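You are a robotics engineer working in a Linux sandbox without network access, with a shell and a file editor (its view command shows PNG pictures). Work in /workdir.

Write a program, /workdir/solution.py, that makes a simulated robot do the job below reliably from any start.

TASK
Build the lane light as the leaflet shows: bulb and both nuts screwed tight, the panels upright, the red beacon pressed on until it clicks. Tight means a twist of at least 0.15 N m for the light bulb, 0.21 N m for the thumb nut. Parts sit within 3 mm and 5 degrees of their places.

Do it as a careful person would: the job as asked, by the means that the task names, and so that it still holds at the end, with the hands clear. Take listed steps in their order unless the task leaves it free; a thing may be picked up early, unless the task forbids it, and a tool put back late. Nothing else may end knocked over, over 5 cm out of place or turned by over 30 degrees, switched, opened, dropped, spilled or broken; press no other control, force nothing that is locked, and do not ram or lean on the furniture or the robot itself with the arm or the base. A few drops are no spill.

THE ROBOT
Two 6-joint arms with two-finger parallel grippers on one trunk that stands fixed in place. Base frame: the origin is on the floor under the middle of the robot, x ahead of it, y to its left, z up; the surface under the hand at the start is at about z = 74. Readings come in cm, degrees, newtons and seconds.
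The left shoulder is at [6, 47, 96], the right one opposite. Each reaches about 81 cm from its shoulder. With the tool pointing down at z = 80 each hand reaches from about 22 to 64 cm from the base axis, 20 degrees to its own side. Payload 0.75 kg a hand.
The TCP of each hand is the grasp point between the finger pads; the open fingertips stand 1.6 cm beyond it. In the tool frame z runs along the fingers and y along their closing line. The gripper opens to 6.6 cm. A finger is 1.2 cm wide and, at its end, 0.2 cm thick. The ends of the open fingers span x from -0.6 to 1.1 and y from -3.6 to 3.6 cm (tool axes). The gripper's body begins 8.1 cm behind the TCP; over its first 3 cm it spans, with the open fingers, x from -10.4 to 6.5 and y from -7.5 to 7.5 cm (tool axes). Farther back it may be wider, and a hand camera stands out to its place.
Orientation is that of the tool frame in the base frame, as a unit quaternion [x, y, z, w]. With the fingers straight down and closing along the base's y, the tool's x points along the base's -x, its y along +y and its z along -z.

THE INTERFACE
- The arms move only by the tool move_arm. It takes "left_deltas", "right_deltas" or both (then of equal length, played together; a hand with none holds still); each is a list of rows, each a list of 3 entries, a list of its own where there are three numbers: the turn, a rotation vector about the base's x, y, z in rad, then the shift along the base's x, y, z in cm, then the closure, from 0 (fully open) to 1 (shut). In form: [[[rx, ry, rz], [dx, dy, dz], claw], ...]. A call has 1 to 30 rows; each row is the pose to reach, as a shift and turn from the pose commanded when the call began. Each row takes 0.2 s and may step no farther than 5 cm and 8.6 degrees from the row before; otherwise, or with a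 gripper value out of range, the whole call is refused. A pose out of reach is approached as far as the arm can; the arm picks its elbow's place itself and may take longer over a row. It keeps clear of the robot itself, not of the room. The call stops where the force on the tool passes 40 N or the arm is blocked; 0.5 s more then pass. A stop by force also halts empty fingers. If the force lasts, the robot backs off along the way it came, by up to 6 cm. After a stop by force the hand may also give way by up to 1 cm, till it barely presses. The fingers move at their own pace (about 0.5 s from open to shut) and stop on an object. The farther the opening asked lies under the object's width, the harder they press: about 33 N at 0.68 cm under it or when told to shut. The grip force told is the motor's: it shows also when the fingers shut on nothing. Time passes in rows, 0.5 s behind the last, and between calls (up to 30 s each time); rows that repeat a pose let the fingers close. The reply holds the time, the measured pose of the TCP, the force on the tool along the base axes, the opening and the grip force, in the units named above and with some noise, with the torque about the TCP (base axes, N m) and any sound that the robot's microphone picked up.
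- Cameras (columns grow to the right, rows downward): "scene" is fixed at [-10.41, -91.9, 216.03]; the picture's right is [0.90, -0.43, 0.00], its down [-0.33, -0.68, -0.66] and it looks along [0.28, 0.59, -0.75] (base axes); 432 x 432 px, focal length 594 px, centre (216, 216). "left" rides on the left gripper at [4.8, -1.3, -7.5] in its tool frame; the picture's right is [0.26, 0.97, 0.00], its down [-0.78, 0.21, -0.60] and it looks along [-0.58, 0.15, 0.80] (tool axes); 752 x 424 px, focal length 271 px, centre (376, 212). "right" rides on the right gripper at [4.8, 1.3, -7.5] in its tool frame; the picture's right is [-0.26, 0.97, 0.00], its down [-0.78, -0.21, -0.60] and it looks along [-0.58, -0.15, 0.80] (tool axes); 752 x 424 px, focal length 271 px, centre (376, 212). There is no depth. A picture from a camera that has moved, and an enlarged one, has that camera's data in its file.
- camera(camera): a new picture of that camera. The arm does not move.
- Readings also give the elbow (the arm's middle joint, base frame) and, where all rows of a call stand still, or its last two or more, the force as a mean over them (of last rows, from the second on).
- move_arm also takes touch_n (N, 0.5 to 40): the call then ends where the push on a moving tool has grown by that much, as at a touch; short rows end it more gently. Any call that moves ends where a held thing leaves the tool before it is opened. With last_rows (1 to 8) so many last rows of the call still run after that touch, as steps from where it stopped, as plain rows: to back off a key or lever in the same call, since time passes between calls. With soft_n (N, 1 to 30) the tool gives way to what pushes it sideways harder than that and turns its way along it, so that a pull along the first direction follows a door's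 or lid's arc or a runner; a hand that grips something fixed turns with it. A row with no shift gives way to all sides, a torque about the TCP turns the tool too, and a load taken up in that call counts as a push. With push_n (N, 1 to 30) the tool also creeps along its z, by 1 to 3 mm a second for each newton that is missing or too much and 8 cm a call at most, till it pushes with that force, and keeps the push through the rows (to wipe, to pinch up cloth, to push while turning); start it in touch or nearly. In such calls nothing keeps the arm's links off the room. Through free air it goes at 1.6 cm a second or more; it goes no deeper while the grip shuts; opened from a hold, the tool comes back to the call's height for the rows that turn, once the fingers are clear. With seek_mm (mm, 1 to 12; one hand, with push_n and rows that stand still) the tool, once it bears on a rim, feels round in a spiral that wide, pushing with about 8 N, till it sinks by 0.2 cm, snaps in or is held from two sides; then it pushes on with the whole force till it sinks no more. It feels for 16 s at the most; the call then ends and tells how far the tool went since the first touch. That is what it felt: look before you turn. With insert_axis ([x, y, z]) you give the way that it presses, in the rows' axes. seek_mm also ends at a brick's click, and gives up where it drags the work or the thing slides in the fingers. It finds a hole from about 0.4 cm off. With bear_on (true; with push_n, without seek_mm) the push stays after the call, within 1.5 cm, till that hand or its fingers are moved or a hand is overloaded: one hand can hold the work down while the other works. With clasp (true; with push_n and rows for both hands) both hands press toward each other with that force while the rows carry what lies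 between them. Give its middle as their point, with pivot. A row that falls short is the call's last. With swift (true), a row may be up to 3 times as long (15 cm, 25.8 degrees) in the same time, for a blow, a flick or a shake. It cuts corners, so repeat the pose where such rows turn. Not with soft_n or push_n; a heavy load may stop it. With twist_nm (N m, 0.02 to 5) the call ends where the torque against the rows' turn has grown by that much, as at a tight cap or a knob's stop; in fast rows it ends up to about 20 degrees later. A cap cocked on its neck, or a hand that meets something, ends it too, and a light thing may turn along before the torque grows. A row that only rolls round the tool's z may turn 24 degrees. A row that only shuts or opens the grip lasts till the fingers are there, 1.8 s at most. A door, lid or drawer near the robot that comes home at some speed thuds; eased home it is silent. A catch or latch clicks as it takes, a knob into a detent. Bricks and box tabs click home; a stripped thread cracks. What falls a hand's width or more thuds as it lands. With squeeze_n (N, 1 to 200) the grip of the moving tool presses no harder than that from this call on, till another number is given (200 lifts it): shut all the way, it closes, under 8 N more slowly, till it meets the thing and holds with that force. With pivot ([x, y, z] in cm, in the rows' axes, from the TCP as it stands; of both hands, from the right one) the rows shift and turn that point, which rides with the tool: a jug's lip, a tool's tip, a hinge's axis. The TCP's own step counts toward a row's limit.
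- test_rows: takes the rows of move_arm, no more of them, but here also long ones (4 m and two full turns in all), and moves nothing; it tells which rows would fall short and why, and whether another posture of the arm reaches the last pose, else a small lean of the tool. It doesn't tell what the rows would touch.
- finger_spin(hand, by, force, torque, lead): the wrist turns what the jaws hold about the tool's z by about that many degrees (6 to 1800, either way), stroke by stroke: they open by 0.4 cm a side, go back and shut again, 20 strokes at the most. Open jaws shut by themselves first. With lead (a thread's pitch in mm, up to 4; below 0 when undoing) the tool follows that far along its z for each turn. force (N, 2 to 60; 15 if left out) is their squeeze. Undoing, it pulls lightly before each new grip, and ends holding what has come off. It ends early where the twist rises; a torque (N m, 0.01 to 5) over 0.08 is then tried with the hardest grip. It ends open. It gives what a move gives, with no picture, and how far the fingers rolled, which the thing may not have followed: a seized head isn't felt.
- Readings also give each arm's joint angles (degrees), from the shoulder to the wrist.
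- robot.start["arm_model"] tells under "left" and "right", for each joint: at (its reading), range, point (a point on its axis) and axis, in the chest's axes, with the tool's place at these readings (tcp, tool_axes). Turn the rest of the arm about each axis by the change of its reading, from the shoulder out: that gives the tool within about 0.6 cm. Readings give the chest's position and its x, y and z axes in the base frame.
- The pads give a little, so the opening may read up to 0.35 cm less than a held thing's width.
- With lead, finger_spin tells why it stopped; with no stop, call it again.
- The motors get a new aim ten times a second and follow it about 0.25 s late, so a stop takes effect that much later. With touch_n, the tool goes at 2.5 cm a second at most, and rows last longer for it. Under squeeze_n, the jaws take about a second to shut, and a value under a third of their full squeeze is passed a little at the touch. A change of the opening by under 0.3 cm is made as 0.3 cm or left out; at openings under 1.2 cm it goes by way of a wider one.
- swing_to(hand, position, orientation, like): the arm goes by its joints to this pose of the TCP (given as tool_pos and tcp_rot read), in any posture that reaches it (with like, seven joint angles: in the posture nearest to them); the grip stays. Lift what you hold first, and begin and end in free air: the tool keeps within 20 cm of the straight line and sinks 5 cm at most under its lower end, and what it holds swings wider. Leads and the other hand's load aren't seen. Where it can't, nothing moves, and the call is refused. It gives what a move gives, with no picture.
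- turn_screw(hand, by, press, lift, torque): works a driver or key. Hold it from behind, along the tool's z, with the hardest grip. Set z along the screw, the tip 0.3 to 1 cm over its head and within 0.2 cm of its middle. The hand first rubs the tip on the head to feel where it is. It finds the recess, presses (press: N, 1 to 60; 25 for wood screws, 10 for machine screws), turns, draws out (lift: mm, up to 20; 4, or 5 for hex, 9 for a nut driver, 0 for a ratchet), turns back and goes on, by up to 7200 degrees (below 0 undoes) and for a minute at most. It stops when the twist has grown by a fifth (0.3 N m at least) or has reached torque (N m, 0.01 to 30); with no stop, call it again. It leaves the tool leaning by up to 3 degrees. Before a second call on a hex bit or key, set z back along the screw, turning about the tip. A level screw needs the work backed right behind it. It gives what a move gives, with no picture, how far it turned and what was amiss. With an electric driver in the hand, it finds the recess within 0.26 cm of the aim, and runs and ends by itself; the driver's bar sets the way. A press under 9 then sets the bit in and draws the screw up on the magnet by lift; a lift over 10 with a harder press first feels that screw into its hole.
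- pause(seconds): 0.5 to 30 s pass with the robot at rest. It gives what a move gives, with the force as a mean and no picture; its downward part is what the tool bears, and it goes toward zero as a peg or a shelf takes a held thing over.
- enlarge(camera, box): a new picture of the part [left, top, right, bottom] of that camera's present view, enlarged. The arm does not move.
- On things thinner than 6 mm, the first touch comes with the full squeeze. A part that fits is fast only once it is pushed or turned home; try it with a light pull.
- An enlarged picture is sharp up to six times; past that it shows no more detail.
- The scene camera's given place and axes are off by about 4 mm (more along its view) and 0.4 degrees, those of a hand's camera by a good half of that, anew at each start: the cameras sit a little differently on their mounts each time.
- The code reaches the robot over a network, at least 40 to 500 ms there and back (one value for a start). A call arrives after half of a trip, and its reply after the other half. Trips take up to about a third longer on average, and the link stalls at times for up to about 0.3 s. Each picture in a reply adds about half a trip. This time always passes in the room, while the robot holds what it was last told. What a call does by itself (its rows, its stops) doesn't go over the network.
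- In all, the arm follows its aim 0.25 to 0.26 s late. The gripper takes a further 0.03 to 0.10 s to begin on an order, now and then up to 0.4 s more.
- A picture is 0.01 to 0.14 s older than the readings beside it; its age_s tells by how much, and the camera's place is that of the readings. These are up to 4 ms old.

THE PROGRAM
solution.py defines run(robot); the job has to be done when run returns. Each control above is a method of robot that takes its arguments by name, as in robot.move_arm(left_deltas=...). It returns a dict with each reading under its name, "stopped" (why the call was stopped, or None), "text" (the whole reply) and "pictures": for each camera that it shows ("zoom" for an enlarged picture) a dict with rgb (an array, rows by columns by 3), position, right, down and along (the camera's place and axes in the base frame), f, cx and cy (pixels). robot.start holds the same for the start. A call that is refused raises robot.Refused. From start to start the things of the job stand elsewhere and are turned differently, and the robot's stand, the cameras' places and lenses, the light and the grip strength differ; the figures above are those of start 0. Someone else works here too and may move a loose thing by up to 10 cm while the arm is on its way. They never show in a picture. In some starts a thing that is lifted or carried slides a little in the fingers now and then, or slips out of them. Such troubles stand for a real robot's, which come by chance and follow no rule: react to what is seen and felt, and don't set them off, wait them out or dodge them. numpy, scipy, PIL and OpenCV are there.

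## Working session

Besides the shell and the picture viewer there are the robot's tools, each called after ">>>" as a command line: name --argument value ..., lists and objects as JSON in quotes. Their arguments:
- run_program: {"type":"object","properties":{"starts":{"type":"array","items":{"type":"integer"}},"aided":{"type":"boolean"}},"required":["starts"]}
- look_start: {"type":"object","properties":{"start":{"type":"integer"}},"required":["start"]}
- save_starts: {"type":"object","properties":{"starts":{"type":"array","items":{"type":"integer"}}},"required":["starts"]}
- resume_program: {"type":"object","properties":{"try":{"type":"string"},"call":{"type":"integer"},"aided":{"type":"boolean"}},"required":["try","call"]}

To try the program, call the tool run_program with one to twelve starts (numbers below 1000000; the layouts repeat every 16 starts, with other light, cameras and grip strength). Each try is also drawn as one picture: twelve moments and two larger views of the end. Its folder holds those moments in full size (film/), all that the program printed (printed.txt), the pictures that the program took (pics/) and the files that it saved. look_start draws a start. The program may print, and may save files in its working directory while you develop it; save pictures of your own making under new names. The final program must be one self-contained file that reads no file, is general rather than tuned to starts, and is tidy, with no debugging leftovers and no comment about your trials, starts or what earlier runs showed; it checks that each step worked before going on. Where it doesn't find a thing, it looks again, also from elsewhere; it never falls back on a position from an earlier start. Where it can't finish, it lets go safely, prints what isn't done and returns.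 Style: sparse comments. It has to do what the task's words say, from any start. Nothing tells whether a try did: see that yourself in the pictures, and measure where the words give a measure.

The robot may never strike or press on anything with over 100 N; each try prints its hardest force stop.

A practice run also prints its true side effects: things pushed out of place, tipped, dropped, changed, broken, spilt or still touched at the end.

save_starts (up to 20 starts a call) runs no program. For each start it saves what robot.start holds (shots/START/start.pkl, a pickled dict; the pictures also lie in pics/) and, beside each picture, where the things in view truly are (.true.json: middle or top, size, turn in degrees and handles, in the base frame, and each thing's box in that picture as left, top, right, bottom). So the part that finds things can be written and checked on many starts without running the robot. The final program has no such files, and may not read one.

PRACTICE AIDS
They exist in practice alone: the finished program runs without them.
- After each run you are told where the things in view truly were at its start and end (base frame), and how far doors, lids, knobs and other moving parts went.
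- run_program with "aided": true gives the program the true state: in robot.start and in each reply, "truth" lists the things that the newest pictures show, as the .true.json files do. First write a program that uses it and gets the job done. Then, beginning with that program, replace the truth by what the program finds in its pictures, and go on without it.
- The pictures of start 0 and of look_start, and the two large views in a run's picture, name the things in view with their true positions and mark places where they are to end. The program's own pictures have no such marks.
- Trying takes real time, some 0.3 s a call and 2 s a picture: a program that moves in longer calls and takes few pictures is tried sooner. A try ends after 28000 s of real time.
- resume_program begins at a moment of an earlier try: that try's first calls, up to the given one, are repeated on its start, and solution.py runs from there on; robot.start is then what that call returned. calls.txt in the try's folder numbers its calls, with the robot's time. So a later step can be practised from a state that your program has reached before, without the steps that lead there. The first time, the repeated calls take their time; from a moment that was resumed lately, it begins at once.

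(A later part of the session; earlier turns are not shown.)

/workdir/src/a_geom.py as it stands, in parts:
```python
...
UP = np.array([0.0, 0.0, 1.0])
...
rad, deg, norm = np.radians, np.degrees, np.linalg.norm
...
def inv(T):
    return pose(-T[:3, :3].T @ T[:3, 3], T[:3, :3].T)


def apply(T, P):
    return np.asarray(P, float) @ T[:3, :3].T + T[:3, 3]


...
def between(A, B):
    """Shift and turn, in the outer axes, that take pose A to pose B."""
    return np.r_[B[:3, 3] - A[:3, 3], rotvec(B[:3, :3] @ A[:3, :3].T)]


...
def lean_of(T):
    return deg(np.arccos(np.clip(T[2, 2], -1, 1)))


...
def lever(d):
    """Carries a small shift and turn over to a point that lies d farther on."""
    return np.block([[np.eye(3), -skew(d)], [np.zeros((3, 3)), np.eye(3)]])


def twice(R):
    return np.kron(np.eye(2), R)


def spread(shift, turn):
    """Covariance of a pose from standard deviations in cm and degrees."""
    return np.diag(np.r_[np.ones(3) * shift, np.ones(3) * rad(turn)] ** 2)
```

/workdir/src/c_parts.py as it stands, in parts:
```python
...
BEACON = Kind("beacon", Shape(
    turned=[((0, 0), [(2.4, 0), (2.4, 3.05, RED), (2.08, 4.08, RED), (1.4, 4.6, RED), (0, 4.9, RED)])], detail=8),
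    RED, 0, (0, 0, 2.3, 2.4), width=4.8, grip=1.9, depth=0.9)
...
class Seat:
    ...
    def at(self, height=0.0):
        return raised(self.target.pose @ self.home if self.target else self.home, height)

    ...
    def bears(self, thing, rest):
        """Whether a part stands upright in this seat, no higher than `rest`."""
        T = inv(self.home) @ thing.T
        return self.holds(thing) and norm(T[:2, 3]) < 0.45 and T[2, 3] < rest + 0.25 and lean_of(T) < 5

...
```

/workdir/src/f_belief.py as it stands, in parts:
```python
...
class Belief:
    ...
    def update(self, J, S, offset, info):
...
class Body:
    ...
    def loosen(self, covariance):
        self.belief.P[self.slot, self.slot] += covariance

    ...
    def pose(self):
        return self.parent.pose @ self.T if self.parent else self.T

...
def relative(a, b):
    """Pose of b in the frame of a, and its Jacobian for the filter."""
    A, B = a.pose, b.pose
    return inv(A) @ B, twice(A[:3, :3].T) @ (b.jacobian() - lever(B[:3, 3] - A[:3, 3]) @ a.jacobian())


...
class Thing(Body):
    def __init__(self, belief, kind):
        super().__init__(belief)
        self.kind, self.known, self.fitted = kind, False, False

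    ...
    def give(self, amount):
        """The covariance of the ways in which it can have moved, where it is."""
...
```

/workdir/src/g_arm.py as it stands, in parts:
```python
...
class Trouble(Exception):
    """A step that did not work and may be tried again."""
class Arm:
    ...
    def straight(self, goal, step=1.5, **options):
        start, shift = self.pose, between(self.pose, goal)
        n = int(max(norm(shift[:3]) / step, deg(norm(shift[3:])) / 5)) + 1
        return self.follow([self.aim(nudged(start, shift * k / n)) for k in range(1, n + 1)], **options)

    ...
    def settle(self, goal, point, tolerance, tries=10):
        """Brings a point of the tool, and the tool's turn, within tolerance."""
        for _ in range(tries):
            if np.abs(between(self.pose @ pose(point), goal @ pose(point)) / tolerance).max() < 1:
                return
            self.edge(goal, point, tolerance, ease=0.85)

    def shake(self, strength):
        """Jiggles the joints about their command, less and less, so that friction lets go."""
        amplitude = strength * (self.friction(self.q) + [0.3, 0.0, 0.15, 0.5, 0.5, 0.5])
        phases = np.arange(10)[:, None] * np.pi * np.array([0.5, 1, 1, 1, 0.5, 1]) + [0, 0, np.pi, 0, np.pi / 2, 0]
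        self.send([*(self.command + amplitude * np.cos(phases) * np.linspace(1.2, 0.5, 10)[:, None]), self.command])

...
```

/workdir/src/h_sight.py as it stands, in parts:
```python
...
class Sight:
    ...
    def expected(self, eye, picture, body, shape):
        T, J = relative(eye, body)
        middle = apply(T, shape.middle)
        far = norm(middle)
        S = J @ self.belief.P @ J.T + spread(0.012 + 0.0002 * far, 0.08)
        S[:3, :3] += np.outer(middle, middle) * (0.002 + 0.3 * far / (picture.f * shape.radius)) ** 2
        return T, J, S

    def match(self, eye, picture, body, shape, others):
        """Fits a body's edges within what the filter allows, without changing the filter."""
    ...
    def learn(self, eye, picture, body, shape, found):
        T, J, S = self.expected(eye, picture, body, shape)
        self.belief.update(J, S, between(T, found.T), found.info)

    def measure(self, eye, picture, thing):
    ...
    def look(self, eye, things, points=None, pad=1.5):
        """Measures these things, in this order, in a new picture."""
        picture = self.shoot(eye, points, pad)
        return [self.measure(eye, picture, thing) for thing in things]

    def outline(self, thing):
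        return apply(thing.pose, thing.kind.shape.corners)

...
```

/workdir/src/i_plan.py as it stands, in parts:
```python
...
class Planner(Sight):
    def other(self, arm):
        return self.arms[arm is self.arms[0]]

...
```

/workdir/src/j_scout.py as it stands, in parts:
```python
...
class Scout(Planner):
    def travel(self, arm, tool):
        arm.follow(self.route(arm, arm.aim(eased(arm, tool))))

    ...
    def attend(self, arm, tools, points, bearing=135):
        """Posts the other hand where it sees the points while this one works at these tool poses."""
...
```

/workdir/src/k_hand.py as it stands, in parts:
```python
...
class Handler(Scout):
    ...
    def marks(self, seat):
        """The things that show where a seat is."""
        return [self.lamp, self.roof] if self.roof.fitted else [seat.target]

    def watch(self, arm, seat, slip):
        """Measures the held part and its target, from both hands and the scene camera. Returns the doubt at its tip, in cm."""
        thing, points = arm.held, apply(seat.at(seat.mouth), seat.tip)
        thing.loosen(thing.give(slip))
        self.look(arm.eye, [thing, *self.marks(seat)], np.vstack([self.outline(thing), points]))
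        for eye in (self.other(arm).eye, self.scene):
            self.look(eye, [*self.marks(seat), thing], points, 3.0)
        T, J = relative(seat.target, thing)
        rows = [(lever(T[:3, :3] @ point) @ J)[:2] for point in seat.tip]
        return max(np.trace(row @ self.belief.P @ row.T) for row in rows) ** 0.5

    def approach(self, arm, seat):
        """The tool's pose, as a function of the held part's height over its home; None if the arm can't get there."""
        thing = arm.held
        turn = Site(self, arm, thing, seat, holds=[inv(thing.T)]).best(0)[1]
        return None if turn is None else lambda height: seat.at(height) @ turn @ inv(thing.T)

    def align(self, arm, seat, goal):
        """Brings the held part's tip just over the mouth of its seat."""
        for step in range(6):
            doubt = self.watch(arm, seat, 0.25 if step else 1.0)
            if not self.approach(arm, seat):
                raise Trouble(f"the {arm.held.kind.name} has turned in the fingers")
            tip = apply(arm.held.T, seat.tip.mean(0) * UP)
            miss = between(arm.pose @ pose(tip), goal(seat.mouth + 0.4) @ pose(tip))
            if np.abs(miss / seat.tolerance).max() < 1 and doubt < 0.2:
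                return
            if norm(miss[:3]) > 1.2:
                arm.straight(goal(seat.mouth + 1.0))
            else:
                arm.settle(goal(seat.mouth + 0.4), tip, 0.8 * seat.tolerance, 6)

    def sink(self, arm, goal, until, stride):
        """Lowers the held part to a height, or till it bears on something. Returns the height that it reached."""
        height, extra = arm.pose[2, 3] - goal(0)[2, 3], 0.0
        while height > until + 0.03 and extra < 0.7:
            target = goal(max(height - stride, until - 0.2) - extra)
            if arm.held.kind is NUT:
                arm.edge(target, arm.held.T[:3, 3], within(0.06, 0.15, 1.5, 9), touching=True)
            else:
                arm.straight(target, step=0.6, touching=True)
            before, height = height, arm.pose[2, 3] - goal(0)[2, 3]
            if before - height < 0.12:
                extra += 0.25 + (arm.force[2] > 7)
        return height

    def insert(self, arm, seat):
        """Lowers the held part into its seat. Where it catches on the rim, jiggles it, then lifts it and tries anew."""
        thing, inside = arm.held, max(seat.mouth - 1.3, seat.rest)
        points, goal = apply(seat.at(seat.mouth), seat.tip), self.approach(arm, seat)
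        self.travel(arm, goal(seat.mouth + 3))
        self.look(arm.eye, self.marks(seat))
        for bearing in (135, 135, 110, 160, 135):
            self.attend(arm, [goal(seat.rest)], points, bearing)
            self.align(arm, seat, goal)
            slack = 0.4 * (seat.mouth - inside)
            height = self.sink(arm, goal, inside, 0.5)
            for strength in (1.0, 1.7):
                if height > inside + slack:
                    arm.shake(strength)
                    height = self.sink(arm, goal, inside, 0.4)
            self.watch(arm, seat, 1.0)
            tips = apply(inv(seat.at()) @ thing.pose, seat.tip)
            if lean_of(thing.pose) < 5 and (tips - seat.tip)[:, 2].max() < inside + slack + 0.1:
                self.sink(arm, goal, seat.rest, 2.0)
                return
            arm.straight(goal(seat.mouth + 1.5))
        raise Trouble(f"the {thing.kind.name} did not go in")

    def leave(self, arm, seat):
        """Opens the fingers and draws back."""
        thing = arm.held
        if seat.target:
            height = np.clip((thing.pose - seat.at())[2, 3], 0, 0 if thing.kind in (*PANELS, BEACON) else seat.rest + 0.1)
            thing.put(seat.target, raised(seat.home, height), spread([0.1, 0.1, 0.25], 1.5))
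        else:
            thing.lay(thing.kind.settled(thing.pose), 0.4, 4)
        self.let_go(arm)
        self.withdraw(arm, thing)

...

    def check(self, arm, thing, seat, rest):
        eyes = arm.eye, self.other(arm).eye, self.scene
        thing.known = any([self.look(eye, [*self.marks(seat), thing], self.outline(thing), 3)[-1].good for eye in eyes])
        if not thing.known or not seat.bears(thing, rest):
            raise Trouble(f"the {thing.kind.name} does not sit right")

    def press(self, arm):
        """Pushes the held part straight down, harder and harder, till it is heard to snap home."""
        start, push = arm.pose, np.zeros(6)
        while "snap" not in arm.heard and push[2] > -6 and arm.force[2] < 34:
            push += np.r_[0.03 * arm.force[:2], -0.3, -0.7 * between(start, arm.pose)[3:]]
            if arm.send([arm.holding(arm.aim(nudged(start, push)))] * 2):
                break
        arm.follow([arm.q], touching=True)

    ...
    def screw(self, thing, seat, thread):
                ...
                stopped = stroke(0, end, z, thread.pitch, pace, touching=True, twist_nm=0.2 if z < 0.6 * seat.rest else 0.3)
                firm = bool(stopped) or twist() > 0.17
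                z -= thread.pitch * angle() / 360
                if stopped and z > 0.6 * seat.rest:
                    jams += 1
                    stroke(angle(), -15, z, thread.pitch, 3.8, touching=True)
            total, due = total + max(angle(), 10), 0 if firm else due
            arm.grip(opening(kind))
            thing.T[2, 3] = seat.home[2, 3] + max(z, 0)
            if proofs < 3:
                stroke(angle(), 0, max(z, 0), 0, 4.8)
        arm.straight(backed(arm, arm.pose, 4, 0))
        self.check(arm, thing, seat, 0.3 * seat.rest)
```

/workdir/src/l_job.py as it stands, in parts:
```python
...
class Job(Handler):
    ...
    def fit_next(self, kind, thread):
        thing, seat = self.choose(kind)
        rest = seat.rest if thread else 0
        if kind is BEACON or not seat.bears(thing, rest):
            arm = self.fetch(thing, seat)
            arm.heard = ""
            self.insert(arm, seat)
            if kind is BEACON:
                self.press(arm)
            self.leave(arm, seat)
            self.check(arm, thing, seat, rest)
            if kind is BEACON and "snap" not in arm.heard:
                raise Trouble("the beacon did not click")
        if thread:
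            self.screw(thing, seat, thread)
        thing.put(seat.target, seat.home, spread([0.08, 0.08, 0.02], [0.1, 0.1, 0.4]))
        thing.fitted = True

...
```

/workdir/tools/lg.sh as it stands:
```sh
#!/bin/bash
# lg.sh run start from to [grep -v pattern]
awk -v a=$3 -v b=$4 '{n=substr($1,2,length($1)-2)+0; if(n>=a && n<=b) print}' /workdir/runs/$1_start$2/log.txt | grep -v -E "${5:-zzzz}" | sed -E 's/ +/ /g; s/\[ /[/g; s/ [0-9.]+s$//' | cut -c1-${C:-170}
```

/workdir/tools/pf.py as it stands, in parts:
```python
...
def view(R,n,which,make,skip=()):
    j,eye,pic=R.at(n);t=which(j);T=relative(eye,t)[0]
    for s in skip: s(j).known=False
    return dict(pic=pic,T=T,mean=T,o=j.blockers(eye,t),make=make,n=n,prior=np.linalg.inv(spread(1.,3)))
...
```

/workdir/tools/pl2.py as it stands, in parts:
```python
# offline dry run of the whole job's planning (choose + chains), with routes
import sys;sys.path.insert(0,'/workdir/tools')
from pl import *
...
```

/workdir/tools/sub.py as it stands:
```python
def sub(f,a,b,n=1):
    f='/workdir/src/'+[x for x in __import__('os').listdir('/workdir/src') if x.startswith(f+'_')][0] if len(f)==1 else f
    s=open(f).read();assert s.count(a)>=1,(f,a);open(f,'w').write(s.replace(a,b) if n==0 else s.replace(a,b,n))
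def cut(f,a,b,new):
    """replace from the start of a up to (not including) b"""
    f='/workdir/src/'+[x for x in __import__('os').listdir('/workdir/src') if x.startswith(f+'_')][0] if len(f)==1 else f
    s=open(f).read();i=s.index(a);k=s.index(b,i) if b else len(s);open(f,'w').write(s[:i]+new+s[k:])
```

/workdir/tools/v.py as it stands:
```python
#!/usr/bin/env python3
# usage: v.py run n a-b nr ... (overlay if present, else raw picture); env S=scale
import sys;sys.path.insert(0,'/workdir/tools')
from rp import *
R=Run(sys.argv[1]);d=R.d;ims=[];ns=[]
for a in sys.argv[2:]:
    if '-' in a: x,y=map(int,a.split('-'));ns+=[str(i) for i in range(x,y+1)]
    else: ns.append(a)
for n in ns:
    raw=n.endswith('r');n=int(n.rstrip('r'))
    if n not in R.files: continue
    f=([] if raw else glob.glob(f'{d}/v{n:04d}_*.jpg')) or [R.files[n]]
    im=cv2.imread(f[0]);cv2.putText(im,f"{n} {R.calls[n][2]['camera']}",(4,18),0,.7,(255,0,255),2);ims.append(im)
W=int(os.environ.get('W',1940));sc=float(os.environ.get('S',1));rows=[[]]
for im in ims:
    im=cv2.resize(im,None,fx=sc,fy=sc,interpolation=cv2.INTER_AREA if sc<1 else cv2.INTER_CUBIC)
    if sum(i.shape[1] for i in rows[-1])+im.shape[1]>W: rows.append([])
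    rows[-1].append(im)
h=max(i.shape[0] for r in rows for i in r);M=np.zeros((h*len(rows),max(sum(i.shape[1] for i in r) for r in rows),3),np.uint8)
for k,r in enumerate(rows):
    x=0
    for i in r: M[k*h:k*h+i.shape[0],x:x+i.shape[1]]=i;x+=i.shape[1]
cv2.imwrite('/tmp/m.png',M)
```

View /tmp/m.png

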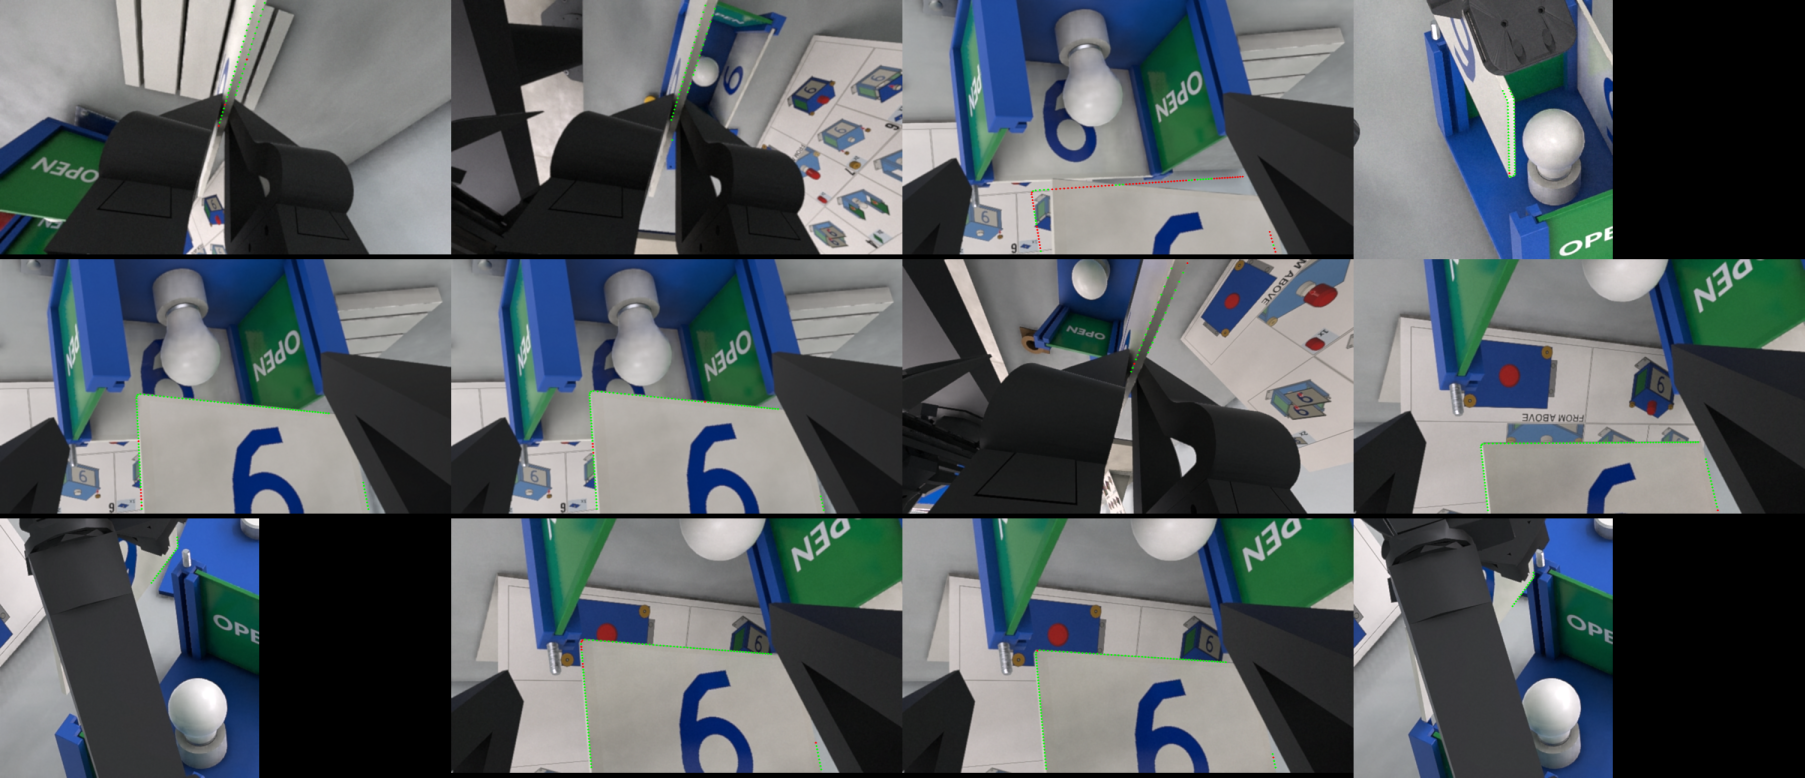

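```bash
cd /workdir && python3 - <<'E'
import sys;sys.path.insert(0,'/workdir/tools')
from sub import *
sub('h','''        return T, J, S

    def match''','''        if shape.glossy and body.parent is eye.arm is not None:  # seen edge-on
            S += twice(T[:3, :3]) @ spread([1.5, 0, 1.5], [0, 15, 0]) @ twice(T[:3, :3].T)
        return T, J, S

    def match''')
E
C=150 tools/lg.sh 028 31 28 175 "see (scene|left|right) base|edge" | grep -v -E "see .* ok|watch" | cut -c1-140 | head -70
```

```text
[28] travel right [23.35 -32.93 108.9 ] miss [0.12 0.13 -0.1 -0.08 0.01 0.08]
[33] STEP bulb t=45
[34] plan bulb [51.08 19.17] rest 0.9 l86(3.4) 0
[35] travel left [62.42 12.55 83.32] miss [0.03 -0.04 -0.07 -0.37 -0.17 0.15]
[37] straight left [0.21 0.15 -0.05 -0.04 -0.25 0.5 ] F [-6. 3.2 1.7]
[39] settle left None 1 [0.11 0.21 0.41 0.05 -0.31 0.68] -> [-0.01 0.11 -0.04 -0.02 0.02 0.23]
[40] straight left [-0.03 -0.11 0.17 -0.04 0.08 -0.21] F [-6.6 3.6 2.4]
[42] straight left [0.01 -0.02 0.13 -0.08 0.09 -0.03] F [-7.1 2.8 2.2]
[48] settle left None 6 [-0.3 0.02 0.18 3.55 9.3 -6.81] -> [0.43 -0.15 0.11 2.94 2.71 0.4 ]
[49] send left 3 F [2.6 -1.2 -0.2] T [-0.06 -0.09 0.11] gap 4.22 [63.8 10.44 77.53] [22.24 -34.48]
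[49] grip left (0,) gap 4.22 26.10
[50] straight left [-0.11 0.03 -0.66 -0.09 0.28 0.19] F [6.5 -3. -3.9]
[51] pick bulb in hand [-0.84 0.04 -0.01 1.55 -8.35 2.84]
[54] travel left [49.24 18.83 87.66] miss [-0.22 -0.39 -0.13 0. -0.03 -0.45]
[56] travel right [41. 2.91 92.49] miss [-0.03 0.15 -0.07 0.03 -0.28 -0.24]
[60] see scene bulb NO 0/0 [0. 0. 0. 0. 0. 0.]
[61] send left 2 F [-1.8 2.1 1.9] T [-0.02 0.09 -0.02] gap 4.21 [49.12 19.46 85.35] [56.57 1.3 ]
[61] straight left [-0.15 0.13 -0.24 0.4 0.3 0.08] F [-1.8 2.1 1.9]
[64] see scene bulb NO 0/0 [0. 0. 0. 0. 0. 0.]
[65] settle left None 1 [-0.26 0.18 0.24 0.17 1.26 0.07] -> [-0.08 -0.07 -0.16 -0.07 0.1 -0.47]
[68] see scene bulb NO 0/0 [0. 0. 0. 0. 0. 0.]
[69] settle left None 1 [-0.11 -0.08 -0.12 -0.01 0.31 -0.46] -> [-0.04 0. 0.01 0.1 -0.03 -0.18]
[72] see scene bulb NO 0/0 [0. 0. 0. 0. 0. 0.]
[73] straight left [0.04 0.06 -0.02 -0.05 -0.03 0.25] F [-0.8 2.4 2.5]
[74] straight left [-0. 0.01 0.17 0.05 -0.48 0.32] F [-3.6 2.8 4. ]
[75] straight left [0.1 -0.1 0.49 -0.16 -1.09 -0.05] F [-5.8 4.2 7.7]
[75] sink to 0.90 got 1.61 F [-5.8 4.2 7.7]
[76] shake (1.0,)
[77] straight left [0.1 0.03 0.17 -1.27 -0.19 0.6 ] F [-1.5 1.2 3. ]
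[77] sink to 0.90 got 0.87 F [-1.5 1.2 3. ]
[80] see scene bulb NO 0/0 [0. 0. 0. 0. 0. 0.]
[80] sink to 0.90 got 0.88 F [-1.5 1.2 3. ]
[81] send left 2 F [-2.4 2.5 1.6] T [-0.05 0.05 -0.05] gap 4.19 [49.43 19.4 83.47] [56.81 1.67]
[82] grip left (6.0,) gap 5.99 0.00
[83] straight left [0.12 -0.21 0.1 -0.22 -0.48 -0.01] F [1.6 -1.9 -2.6]
[84] see left bulb NO 0/0 [0. 0. 0. 0. 0. 0.]
[86] see scene bulb NO 0/0 [0. 0. 0. 0. 0. 0.]
[86] check bulb [0. 0. 6.93 -0.11 0.02]
[86] arc left tilt 0 (np.float64(-255.0), 270)
[87] travel right [23.4 -33.02 109.26] miss [0.18 0.02 0.24 0.13 -0.49 -0.07]
[89] travel left [50.96 19.54 87.8 ] miss [-0.05 0.18 0.06 -0.11 0.16 -0.01]
[91] height 0.99 [0. 0.01 6.94 0.14 -0.22]
[92] straight left [-0.11 0.17 -0.14 -0.04 0.43 -0.07] F [0.9 -0.6 1.2]
[94] height 1.00 [-0. 0.02 6.95 0.06 -0.34]
[96] settle left None 2 [-0.12 0.18 -0.15 -0.09 0.42 -0.06] -> [0.01 -0.02 -0.13 0.2 -0.03 -0.02]
[97] send left 3 F [-2.3 1.3 0. ] T [0.03 0.19 0.04] gap 4.33 [51.03 19.32 84.77] [-0.33 0.46]
[97] grip left (0, 18) gap 4.33 15.50
[99] send left 58 F [-3.8 2. 1.8] T [-0.14 -0.11 0.06] gap 4.33 [50.97 19.19 84.43] [-0.28 -0.28]
[100] grip left (6.0,) gap 6.02 0.10
[104] height 0.73 [-0. 0.02 6.68 0.01 -0.39]
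[105] settle left None 1 [-0.13 0. 0.25 0.19 -0.02 -0.24] -> [-0.01 0. 0.1 -0.1 -0.32 0. ]
[106] send left 3 F [3.2 -2.1 -0.2] T [-0.03 0.06 0.05] gap 4.32 [51.01 19.26 84.59] [0.16 -0.29]
[106] grip left (0, 18) gap 4.32 17.70
[108] send left 57 F [-0.4 0.4 8.8] T [-0.12 0.03 0.02] gap 4.32 [51.05 19.21 84.23] [0.02 0.07]
[109] grip left (6.0,) gap 6.02 0.10
[113] height 0.47 [-0. 0.02 6.42 0. -0.43]
[114] settle left None 1 [-0.24 -0.11 0.08 -0.05 0.25 -0.53] -> [-0.1 -0.11 0.06 -0.08 -0.16 0.2 ]
[115] send left 3 F [5.1 -3. 0. ] T [0.02 0.07 0.03] gap 4.32 [51.01 19.32 84.28] [0.06 -0.01]
[115] grip left (0, 18) gap 4.32 15.50
[117] send left 58 F [-5.7 3.5 5.5] T [-0.22 -0.16 0.09] gap 4.32 [51.02 19.2 83.96] [-0.19 -0.15]
[118] grip left (6.0,) gap 6.02 0.10
[122] height 0.21 [-0. 0.03 6.16 -0.03 -0.48]
[122] settle left None 0 [-0.06 0.03 0.02 0.13 0.08 -0.1 ] -> [-0.06 0.03 0.02 0.13 0.08 -0.1 ]
[123] send left 3 F [5.3 -4.2 0.3] T [0.07 -0.02 -0.02] gap 4.31 [50.98 19.32 83.98] [-0.25 0.05]
[123] grip left (0, 18) gap 4.31 17.30
[124] !! row 23 (left hand): the torque grew by the amount asked []
[124] send left 29 F [0. -1.1 5.3] T [-0.16 -0.05 -0.12] gap 4.31 [51.2 19.27 83.86] [-0.06 -0.03]
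[125] grip left (6.0,) gap 6.01 0.00
[128] see right bulb NO 15/30 [-0.01 -0.02 0. -0.12 0.04 0. ]
[128] height 0.12 [-0.01 0.03 6.07 0.04 -0.54]
```

```bash
cd /workdir && C=150 tools/lg.sh 028 31 128 215 "see (scene|left|right) base|edge" | grep -v -E "see .* ok|watch|settle" | cut -c1-130 | head -48; S=0.5 tools/v.py 028/31 136-138 146-151
```

```text
[128] see right bulb NO 15/30 [-0.01 -0.02 0. -0.12 0.04 0. ]
[128] height 0.12 [-0.01 0.03 6.07 0.04 -0.54]
[131] send left 3 F [2.5 -1.5 7.8] T [0.04 0.24 0. ] gap 4.34 [51.06 19.27 83.73] [-0.33 -0.14]
[131] grip left (0, 18) gap 4.34 15.60
[132] send left 3 F [5.2 -3.9 -2.8] T [0.05 0.36 0.26] gap 4.34 [51.07 19.27 83.75] [-0.12 -0.26]
[133] send left 3 F [3.2 -1.9 -5.9] T [0.01 0.28 0.3 ] gap 4.34 [51.07 19.27 83.74] [-0.12 -0.26]
[134] grip left (6.0,) gap 6.04 0.10
[135] straight left [-0.07 0.1 -0.21 -0.07 -0.25 -0.01] F [0.8 0.2 -1.6]
[138] PRINT setback: the bulb does not sit right
[139] straight left [0.1 -0.05 0.16 -0. -0.03 0.1 ] F [1.1 -0.9 -1.9]
[139] STEP bulb t=265
[139] plan bulb [51.05 19.16] rest 0.9 l0(2.0) 0
[140] travel left [51.15 18.38 90.51] miss [0.2 -0.06 0.2 0.03 -0.17 0.2 ]
[142] straight left [0.06 -0. 0.02 0.1 -0.07 -0.14] F [0.8 0. 1.8]
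[145] straight left [-0.08 0.06 -0.01 0.05 -0.02 -0.11] F [1.6 -1.4 0.3]
[147] straight left [0.03 -0.04 -0.01 -0.19 -0.1 0.12] F [-4. 2.3 1. ]
[149] send left 3 F [-2.1 1.3 1.2] T [-0.12 0.15 -0.01] gap 4.32 [51.2 19.03 83.95] [-0.81 0.63]
[149] grip left (0,) gap 4.32 25.90
[150] straight left [-0.36 0.07 -2.44 0.86 1.74 -0.42] F [8.5 -4.9 -18.1]
[151] pick bulb in hand [-0.36 0. 0.97 0.08 1.71 0.01]
[152] !! row 4 (left hand): the force on the tool passed its limit at 40 N (the readings are from after the stop) []
[152] PRINT setback: the left hand met something
[153] !! row 3 (left hand): the held thing left the tool []
[153] PRINT setback: the bulb slipped out of the fingers
[154] grip left (2.0,) gap 2.00 0.00
[155] straight left [0.4 -0.22 1.44 -0.95 -1.56 0.03] F [-0.6 0.3 -2.6]
[155] STEP bulb t=285
[156] travel left [32.61 36.27 113.05] miss [0.31 -0.11 0.45 -0.44 -0.23 -0.19]
[159] arc left tilt 0 (np.float64(-255.0), 270)
[161] travel left [50.9 19.36 87.03] miss [-0.17 0.07 0.09 0.05 0.14 -0.04]
[163] height 0.16 [0.01 0.01 6.11 0.37 0. ]
[164] straight left [0.04 -0.13 -0.01 -0.17 -0.13 -0.09] F [1.3 -0.4 1.7]
[166] height 0.14 [0.01 0.02 6.09 0.22 -0.19]
[167] send left 3 F [-0.9 -0.5 1.6] T [-0.04 0.04 0. ] gap 4.32 [51.09 19.24 83.71] [-0. -0.15]
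[167] grip left (0, 18) gap 4.32 15.40
[168] !! row 4 (left hand): the torque grew by the amount asked []
[168] send left 29 F [3. -1. -0.5] T [0. 0.3 -0.26] gap 4.33 [51.09 19.29 83.75] [-0.1 -0.07]
[169] grip left (6.0,) gap 6.02 0.00
[172] height 0.13 [0. 0.02 6.08 0.08 -0.43]
[175] send left 3 F [2.1 -0.8 0.3] T [-0.02 -0.2 0.05] gap 4.32 [51.01 19.38 83.84] [1.17 -0.56]
[175] grip left (0, 18) gap 4.32 16.90
[176] send left 3 F [-7. 3.6 0.5] T [-0.04 -0.19 0.43] gap 4.32 [51.03 19.37 83.87] [-0.23 -0.03]
[177] grip left (6.0,) gap 6.01 0.20
[178] straight left [0.12 -0.09 0.39 -0.38 -0.61 -0.11] F [-0.4 0.3 -2.2]
[181] check bulb [0. 0.02 6.06 0.1 -0.58]
[181] STEP side panel t=319
[182] plan side panel [51.05 10.82] rest 0 l18(2.7) 0
[182] plan side panel [51.05 10.82] rest 2.5 l12(2.7) 0
```

View /tmp/m.png

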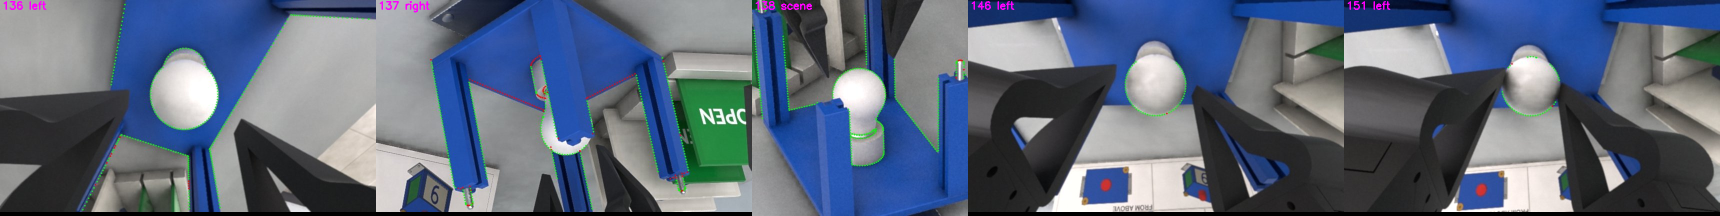

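```bash
cd /workdir && C=150 tools/lg.sh 028 31 126 138 "edge|send|grip" | grep see; echo; C=130 tools/lg.sh 028 25 436 462 "see (scene|left|right) base|edge" | head -24; echo;  C=130 tools/lg.sh 028 27 645 664 "see (scene|left|right) base|edge" | head -24
```

```text
[127] see left base ok 165/176 [0.01 0.02 -0.02 0.08 -0.01 0.01]
[127] see left bulb ok 57/60 [0. -0. -0. 0. 0. -0.]
[128] see right base ok 232/336 [0.16 0.06 -0.05 -0.03 -0.04 -0.03]
[128] see right bulb NO 15/30 [-0.01 -0.02 0. -0.12 0.04 0. ]
[136] see left base ok 211/221 [0.04 -0. -0.02 0. -0.11 -0.01]
[136] see left bulb ok 64/64 [0.01 -0. -0.01 -0. 0. 0. ]
[137] see right base ok 282/388 [0.13 0.04 -0.04 -0.03 -0.05 -0.03]
[137] see right bulb ok 40/42 [0.12 0.04 0.2 0.59 -0.23 -0.01]
[138] see scene base ok 266/277 [-0. -0.04 0.01 -0.11 -0.05 -0.03]
[138] see scene bulb ok 71/71 [-0.21 -0.31 -0.05 0.49 -0.03 -0. ]

[436] travel left [31.22 2.74 80.12] miss [0.02 0.08 -0.04 -0.22 -0.12 0.24]
[437] see left thumb nut ok 69/70 [-0.11 0.2 -0.01 0.07 0.01 0.03]
[438] straight left [-0.02 -0.11 0.1 -0.23 -0.2 -0.1 ] F [-1.9 3.1 1. ]
[439] see left thumb nut ok 61/61 [0.02 -0.07 0.04 -0. -0.03 -0.01]
[441] settle left None 2 [-0.29 0.02 0.58 -0.22 -0.17 -0.09] -> [0.02 -0.05 0.04 0.36 -0.12 -0.06]
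[442] straight left [0.01 0.07 -0.03 0.24 -0.17 0.09] F [-1.8 2.2 2.1]
[443] see left thumb nut ok 67/68 [-0.02 0.05 -0.04 0.02 0.01 0.01]
[444] straight left [0.05 -0.05 0.07 0.17 -0.24 0.02] F [-1.6 2.6 1.7]
[445] settle left None 1 [-0.06 -0.02 0.33 0.17 -0.24 0.02] -> [0.04 -0.09 0.01 -0.31 0.11 -0.05]
[446] send left 3 F [-1. 0.8 0.6] T [0.07 0.06 0.06] gap 2.66 [33.14 2.12 76.13] [27.67 -7.98]
[446] grip left (0,) gap 2.66 32.50
[447] !! row 3 (left hand): the held thing left the tool []
[447] PRINT setback: the thumb nut slipped out of the fingers
[448] grip left (2.0,) gap 1.99 0.10
[449] straight left [0.19 -0.52 0.94 -1.09 -0.6 -0.27] F [1.4 -4.7 -1.6]
[449] STEP thumb nut t=758
[451] travel left [38.64 44.54 101.95] miss [0.07 0. 0.32 -0.06 -0.04 0.17]
[453] find scene thumb nut True 1 pics 0.6s [34.8 3.12 74. ] 0.03
[454] plan thumb nut [45.1 22.31] rest 0.6 l0(2.0) 0
[454] plan thumb nut [56.09 5.3 ] rest 0.6 l30(4.3) 0
[454] plan thumb nut [45.1 22.31] rest 0.6 l6(2.2) 0
[454] plan thumb nut [56.09 5.3 ] rest 0.6 l30(3.9) 0
[454] plan thumb nut [56.09 5.3 ] rest 0.6 l30(3.9) 0
[456] travel left [32.47 3.09 80.36] miss [-0.09 -0.03 0.2 -0.29 -0.2 -0.31]

[645] travel left [45.02 31.84 100.51] miss [-0.09 0.02 -1.12 -0.37 -0.94 0.64]
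[647] travel right [31.12 -23.2 79.76] miss [0.04 0.06 -0.42 0.46 -0. -0.23]
[648] see right thumb nut ok 67/68 [0.12 -0.02 0.03 0.02 -0.04 1.87]
[649] straight right [0.15 -0.06 -0.36 -0.18 0.15 0.19] F [-0.1 0.4 1.8]
[650] see right thumb nut ok 63/63 [-0.04 -0.06 0.01 -0.02 -0. -0.2 ]
[650] settle right None 0 [0.04 0.14 0.14 -0.15 0.15 0.19] -> [0.04 0.14 0.14 -0.15 0.15 0.19]
[651] straight right [0.09 -0.03 -0.17 0.21 0.01 0.08] F [0.6 0.7 1.1]
[652] see right thumb nut ok 71/71 [0.03 0.06 -0.01 -0.02 -0.02 -0.5 ]
[653] straight right [0.02 -0.11 -0.16 0.05 -0.05 -0.41] F [-0.8 -2.2 2.1]
[653] settle right None 0 [-0.05 -0.04 0.09 0.05 -0.05 -0.41] -> [-0.05 -0.04 0.09 0.05 -0.05 -0.41]
[654] send right 3 F [-2.1 -2.5 1.9] T [0.11 0.03 0.01] gap 2.69 [32.4 -24.42 76.28] [16.65 -16.55]
[654] grip right (0,) gap 2.69 32.90
[655] !! row 3 (right hand): the held thing left the tool []
[655] PRINT setback: the thumb nut slipped out of the fingers
[656] grip right (2.0,) gap 2.00 0.00
[657] straight right [0.28 0.13 0.3 0.76 -0.49 0. ] F [-0.2 -0.7 -3.4]
[657] STEP thumb nut t=1243
[659] travel right [45.1 -37.7 102.33] miss [0.13 0.17 0.46 0.13 -0.2 0.29]
[660] find scene thumb nut False 0 pics 0.1s 
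[661] travel right [33.02 -25.67 107.21] miss [0.14 -0.04 0.35 0.21 -0.07 0.31]
[663] find right thumb nut True 1 pics 0.5s [32.53 -24.55 74. ] -0.01
[664] plan thumb nut [56.94 -9.87] rest 0.6 r24(3.6) 0
```

```bash
cd /workdir && C=130 tools/lg.sh 028 17 36 48 "see (scene|left|right) base|edge" | head -14; C=130 tools/lg.sh 028 17 257 272 "see (scene|left|right) base|edge" | head -20;  C=130 tools/lg.sh 028 21 296 306 "see (scene|left|right) base|edge" | head -20; S=0.6 tools/v.py 028/17 261r 263-272r | tail -1
```

```text
[36] straight left [0.19 -0.09 0. -0.13 0.01 -0.33] F [-6.8 1.8 1.9]
[37] see left bulb ok 110/122 [-0.11 0.05 -0.04 -0.02 0.07 -0.3 ]
[38] straight left [0.11 -0.15 -0.14 0.05 -0.16 0.15] F [10.7 -2.8 -2. ]
[39] settle left None 1 [0.06 -0.13 0.11 0.54 1.58 -0.72] -> [-0.02 0.05 -0.11 0.61 0.81 -0.03]
[40] send left 3 F [1. -0.8 0.9] T [-0.03 -0.09 0.03] gap 4.46 [64.09 21.45 77.59] [5.64 -26.38]
[40] grip left (0,) gap 4.46 25.60
[41] straight left [0.09 0.01 0.25 0.07 -0.69 -0.47] F [6.2 -1.5 -1.3]
[42] see left bulb ok 77/93 [-0.02 0.07 -0.11 2.31 1.32 -0.64]
[42] pick bulb in hand [-0.03 0.08 -0.05 0.91 2.03 0.67]
[43] !! row 4 (left hand): the held thing left the tool []
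[43] PRINT setback: the bulb slipped out of the fingers
[44] grip left (2.0,) gap 2.01 0.10
[45] straight left [0.47 -0.15 1.57 -0.58 -1.92 -0.21] F [2.6 -0.3 -0.4]
[45] STEP bulb t=75
[258] settle left None 2 [0. 0.14 0.3 0.01 0.3 0.08] -> [0.02 -0.06 0.09 0.1 0.02 -0.35]
[259] send left 3 F [-3.2 0.5 1.2] T [0.1 0.18 0.02] gap 0.34 [64.98 44.18 84.04] [5.63 -29.36]
[259] grip left (0,) gap 0.34 25.20
[260] straight left [-0.07 -0.07 -0.22 -0.18 -0.16 0.03] F [0.1 -0.5 -3.3]
[261] see left number panel ok 47/47 [-0.02 0.06 -0. 0.52 -0.46 0. ]
[261] pick number panel in hand [-0.19 0. 0.04 0.5 -0.36 0.28]
[262] !! row 4 (left hand): the held thing left the tool []
[262] PRINT setback: the number panel slipped out of the fingers
[263] grip left (2.0,) gap 2.01 0.00
[264] straight left [0.26 0.02 1.24 0.4 -1.65 -0.27] F [-7.9 -0.7 -1.3]
[264] STEP number panel t=515
[266] travel left [38.86 44.76 101.89] miss [0.07 0.1 0.24 -0.07 0.54 -0.29]
[267] see left panel rack ok 42/48 [0.03 -0.12 -0.05 -0.03 0.01 -0.09]
[267] see left number panel NO 3/25 [0.01 -0.08 0.03 0.36 -0.01 0.27]
[268] see right panel rack ok 23/31 [-0.07 0.01 -0.04 -0.02 0.03 0.03]
[268] see right number panel NO 20/73 [-0.21 0.06 -0.11 -0.28 -2.46 -1.8 ]
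[269] see scene panel rack ok 53/54 [0.29 0.25 -0.45 -0.01 -0.02 0.06]
[269] see scene number panel NO 20/97 [-0.05 0.02 -0.17 0.28 -0.57 -0.11]
[270] find scene number panel False 0 pics 0.1s 
[271] travel left [53.08 42.07 108.64] miss [-0.09 -0.09 0.18 0.25 0.05 -0.03]
[296] straight left [-0.03 0.04 -0.03 -0.13 -0.12 0.16] F [1. -0.4 1.8]
[297] settle left None 1 [-0.04 0.04 0.22 -0.13 -0.12 0.16] -> [-0.09 0.06 -0.11 -0.05 0.18 0.17]
[298] send left 3 F [-1.1 0.7 1. ] T [-0.11 -0.03 0.01] gap 0.32 [50.41 35.89 84.53] [2.43 -0.23]
[298] grip left (0,) gap 0.32 26.90
[299] !! row 3 (left hand): the held thing left the tool []
[299] PRINT setback: the number panel slipped out of the fingers
[300] grip left (2.0,) gap 2.00 0.00
[301] straight left [0.36 -0.08 0.81 -0.38 -1.2 0.19] F [0.8 0.8 -1.8]
[301] STEP number panel t=453
[302] travel left [38.94 44.47 102.21] miss [0.26 -0.15 0.59 0.11 -0.48 0.61]
[303] see left panel rack NO 25/56 [-0.03 -0.02 -0.02 -0.02 0.05 0.01]
[303] see left number panel ok 96/100 [-0.02 0.11 -0.2 -0.38 -2.13 0.09]
[304] see right panel rack ok 61/63 [0.21 -0.41 -0.06 0.04 -0.08 -0.11]
[304] see right number panel ok 24/26 [-0.04 0.01 -0.08 -0.02 -0.02 -0.12]
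[305] see scene panel rack ok 92/116 [0.22 0.57 -0.71 -0.14 0.03 -0.03]
[305] see scene number panel ok 94/100 [0.07 0.02 0.08 -0.12 -0.17 -0.19]
[306] plan number panel [45.9 13.84] rest 0 l0(2.1) 0
[306] plan number panel [45.9 13.84] rest 2.5 l0(2.1) 0
[306] plan number panel [45.9 13.84] rest 0 l0(2.1) 0Traceback (most recent call last):
  File "/workdir/tools/v.py", line 7, in <module>
    if '-' in a: x,y=map(int,a.split('-'));ns+=[str(i) for i in range(x,y+1)]
                 ^^^
ValueError: invalid literal for int() with base 10: '272r'
```

View /tmp/m.png

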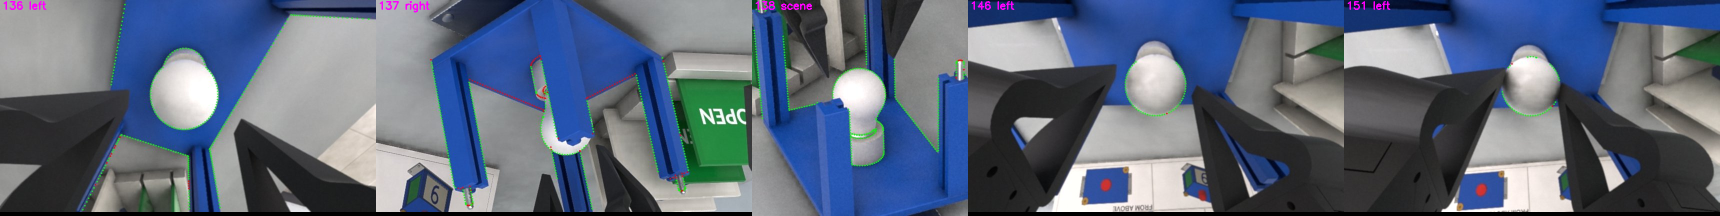

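```bash
cd /workdir && S=0.75 tools/v.py 028/17 267r 268r 269r 270r 272r 273r 2>&1 | tail -1
```

```text
(no output)
```

View /tmp/m.png

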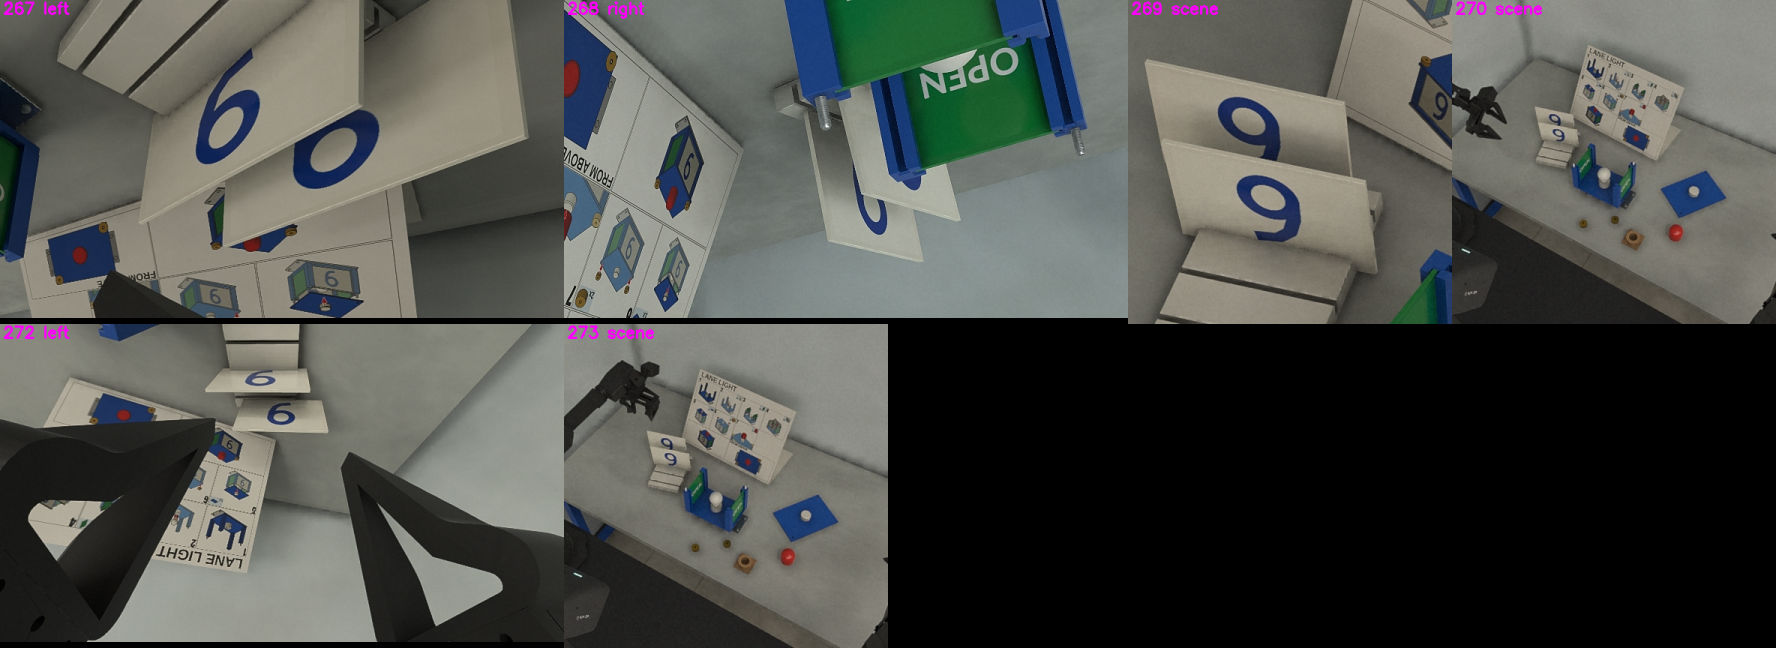

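```bash
cd /workdir && python3 - <<'E'
import sys;sys.path.insert(0,'/workdir/tools')
from sub import *
sub('h','''        T, J, S = self.expected(eye, picture, body, shape)
        self.belief.update(J, S, between(T, found.T), found.info)''','''        T, J, S = self.expected(eye, picture, body, shape)
        doubt = max(0.82 - found.share, 0) * (body is self.lamp)
        self.belief.update(J, S + spread(0.8 * doubt, 4 * doubt), between(T, found.T), found.info)''')
cut('k','    def watch(self','    def approach(self','''    def watch(self, arm, seat, slip):
        """Measures the held part and its target with all cameras. Returns the doubt at its tip, in cm."""
        thing, points = arm.held, apply(seat.at(seat.mouth), seat.tip)
        thing.loosen(thing.give(slip))
        self.look(arm.eye, [thing, *self.marks(seat)], np.vstack([self.outline(thing), points]))
        views = [self.look(eye, [*self.marks(seat), thing], points, 3.0)[-1] for eye in (self.other(arm).eye, self.scene)]
        if sum(view.count - 0.6 * view.shown for view in views) < 0:
            return np.inf
        T, J = relative(seat.target, thing)
        rows = [(lever(T[:3, :3] @ point) @ J)[:2] for point in seat.tip]
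        return max(np.trace(row @ self.belief.P @ row.T) for row in rows) ** 0.5

''')
cut('k','    def align(self','    def sink(self','''    def align(self, arm, seat, goal):
        """Brings the held part's tip just over the mouth of its seat. Returns the doubt that is left."""
        for step in range(6):
            doubt = self.watch(arm, seat, 0.25 if step else 1.0)
            if not self.approach(arm, seat):
                raise Trouble(f"the {arm.held.kind.name} has turned in the fingers")
            tip = apply(arm.held.T, seat.tip.mean(0) * UP)
            miss = between(arm.pose @ pose(tip), goal(seat.mouth + 0.4) @ pose(tip))
            if np.abs(miss / seat.tolerance).max() < 1 and doubt < 0.2:
                break
            if norm(miss[:3]) > 1.2:
                arm.straight(goal(seat.mouth + 1.0))
            else:
                arm.settle(goal(seat.mouth + 0.4), tip, 0.8 * seat.tolerance, 6)
        return doubt

''')
cut('k','    def insert(self','    def leave(self','''    def enter(self, arm, seat, goal):
        """Lowers the held part into its seat, jiggling it where it catches. Returns whether it is in."""
        thing, inside = arm.held, max(seat.mouth - 1.3, seat.rest)
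        slack = 0.4 * (seat.mouth - inside)
        for depth, stride in (inside, 0.5), (seat.rest, 2.0):
            height = self.sink(arm, goal, depth, stride)
            for strength in (1.0, 1.7):
                if height > depth + slack:
                    arm.shake(strength)
                    height = self.sink(arm, goal, depth, stride)
            if depth is inside:
                self.watch(arm, seat, 1.0)
                tips = apply(inv(seat.at()) @ thing.pose, seat.tip)
                if lean_of(thing.pose) > 5 or (tips - seat.tip)[:, 2].max() > inside + slack + 0.1:
                    return False
        return height < max(inside + slack, seat.rest + 1) and height < seat.rest + 2.5

    def insert(self, arm, seat):
        points, goal = apply(seat.at(seat.mouth), seat.tip), self.approach(arm, seat)
        self.travel(arm, goal(seat.mouth + 3))
        self.look(arm.eye, self.marks(seat))
        for bearing, allowed in (135, 0.3), (115, 0.3), (155, 0.4), (100, 0.5), (135, np.inf):
            self.attend(arm, [goal(seat.rest)], points, bearing)
            if self.align(arm, seat, goal) <= allowed and self.enter(arm, seat, goal):
                return
            arm.straight(goal(seat.mouth + 1.5))
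        raise Trouble(f"the {arm.held.kind.name} did not go in")

''')
cut('k','    def check(self','    def press(self','''    def check(self, arm, thing, seat, rest):
        for eyes in (arm.eye, self.other(arm).eye, self.scene), (self.scene, arm.eye):
            seen = any([self.look(eye, [*self.marks(seat), thing], self.outline(thing), 3)[-1].good for eye in eyes])
            if seen and seat.bears(thing, rest):
                return
            thing.loosen(thing.give(2))
        thing.known = seen
        raise Trouble(f"the {thing.kind.name} does not sit right")

''')
sub('k','''            thing.T[2, 3] = seat.home[2, 3] + max(z, 0)
''','''            thing.T[2, 3] = seat.home[2, 3] + max(z, 0)
            thing.threaded |= z < 0.4 * seat.rest
''')
sub('f','self.kind, self.known, self.fitted = kind, False, False','self.kind, self.known, self.threaded, self.fitted = kind, False, False, False')
sub('l','if kind is BEACON or not seat.bears(thing, rest):','if kind is BEACON or not (thing.threaded or seat.bears(thing, rest)):')
E
grep -h "watch" runs/028_*/log.txt | awk '{print $3}' | sort -n | awk '{a[NR]=$1}END{print NR,a[int(NR*.5)],a[int(NR*.9)],a[int(NR*.97)],a[NR]}'
for r in 026/2 026/13 026/11 028/17 028/22 028/29; do echo $r; grep -E "PRINT|find " runs/${r/\//_start}/log.txt | grep -A9 -m1 -E "panel (slipped|does)" | awk '{printf "%s %s %s; ",$1,$2,$3}'; echo; done; cat runs/026_start2/printed.txt | head -3; ls runs/026_start2 | grep -v jpg
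```

```text
406 0.07 0.17 0.26 0.38
026/2
[153] PRINT setback:; [164] find scene; [170] find left; [174] find scene; [180] find left; [185] find scene; [191] find left; [195] find scene; [200] find left; [205] find scene; 
026/13
[205] PRINT setback:; [213] find scene; [219] find left; [224] find scene; [230] find left; [235] find scene; [241] find left; [246] find scene; [252] find left; [257] find scene; 
026/11
[377] PRINT setback:; [386] PRINT setback:; [394] PRINT setback:; [402] PRINT setback:; [410] PRINT setback:; [418] PRINT setback:; [493] PRINT setback:; [497] find scene; [1020] PRINT The; 
028/17
[262] PRINT setback:; [270] find scene; [272] find left; [273] find scene; [275] find left; [276] find scene; [278] find left; [279] find scene; [281] find left; [282] find scene; 
028/22
[381] PRINT setback:; [390] find scene; [392] find left; [393] find scene; [395] find left; [396] find scene; [398] find left; [399] find scene; [401] find left; [402] find scene; 
028/29
[278] PRINT setback:; [287] find scene; [289] find left; [290] find scene; [292] find left; [293] find scene; [295] find left; [296] find scene; [298] find left; [299] find scene; 
[153] setback: the side panel slipped out of the fingers
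[237] setback: did not find the side panel
[315] setback: did not find the side panel
calls.txt
film
film.png
log.pkl
log.txt
pics
printed.txt
solution.py
```

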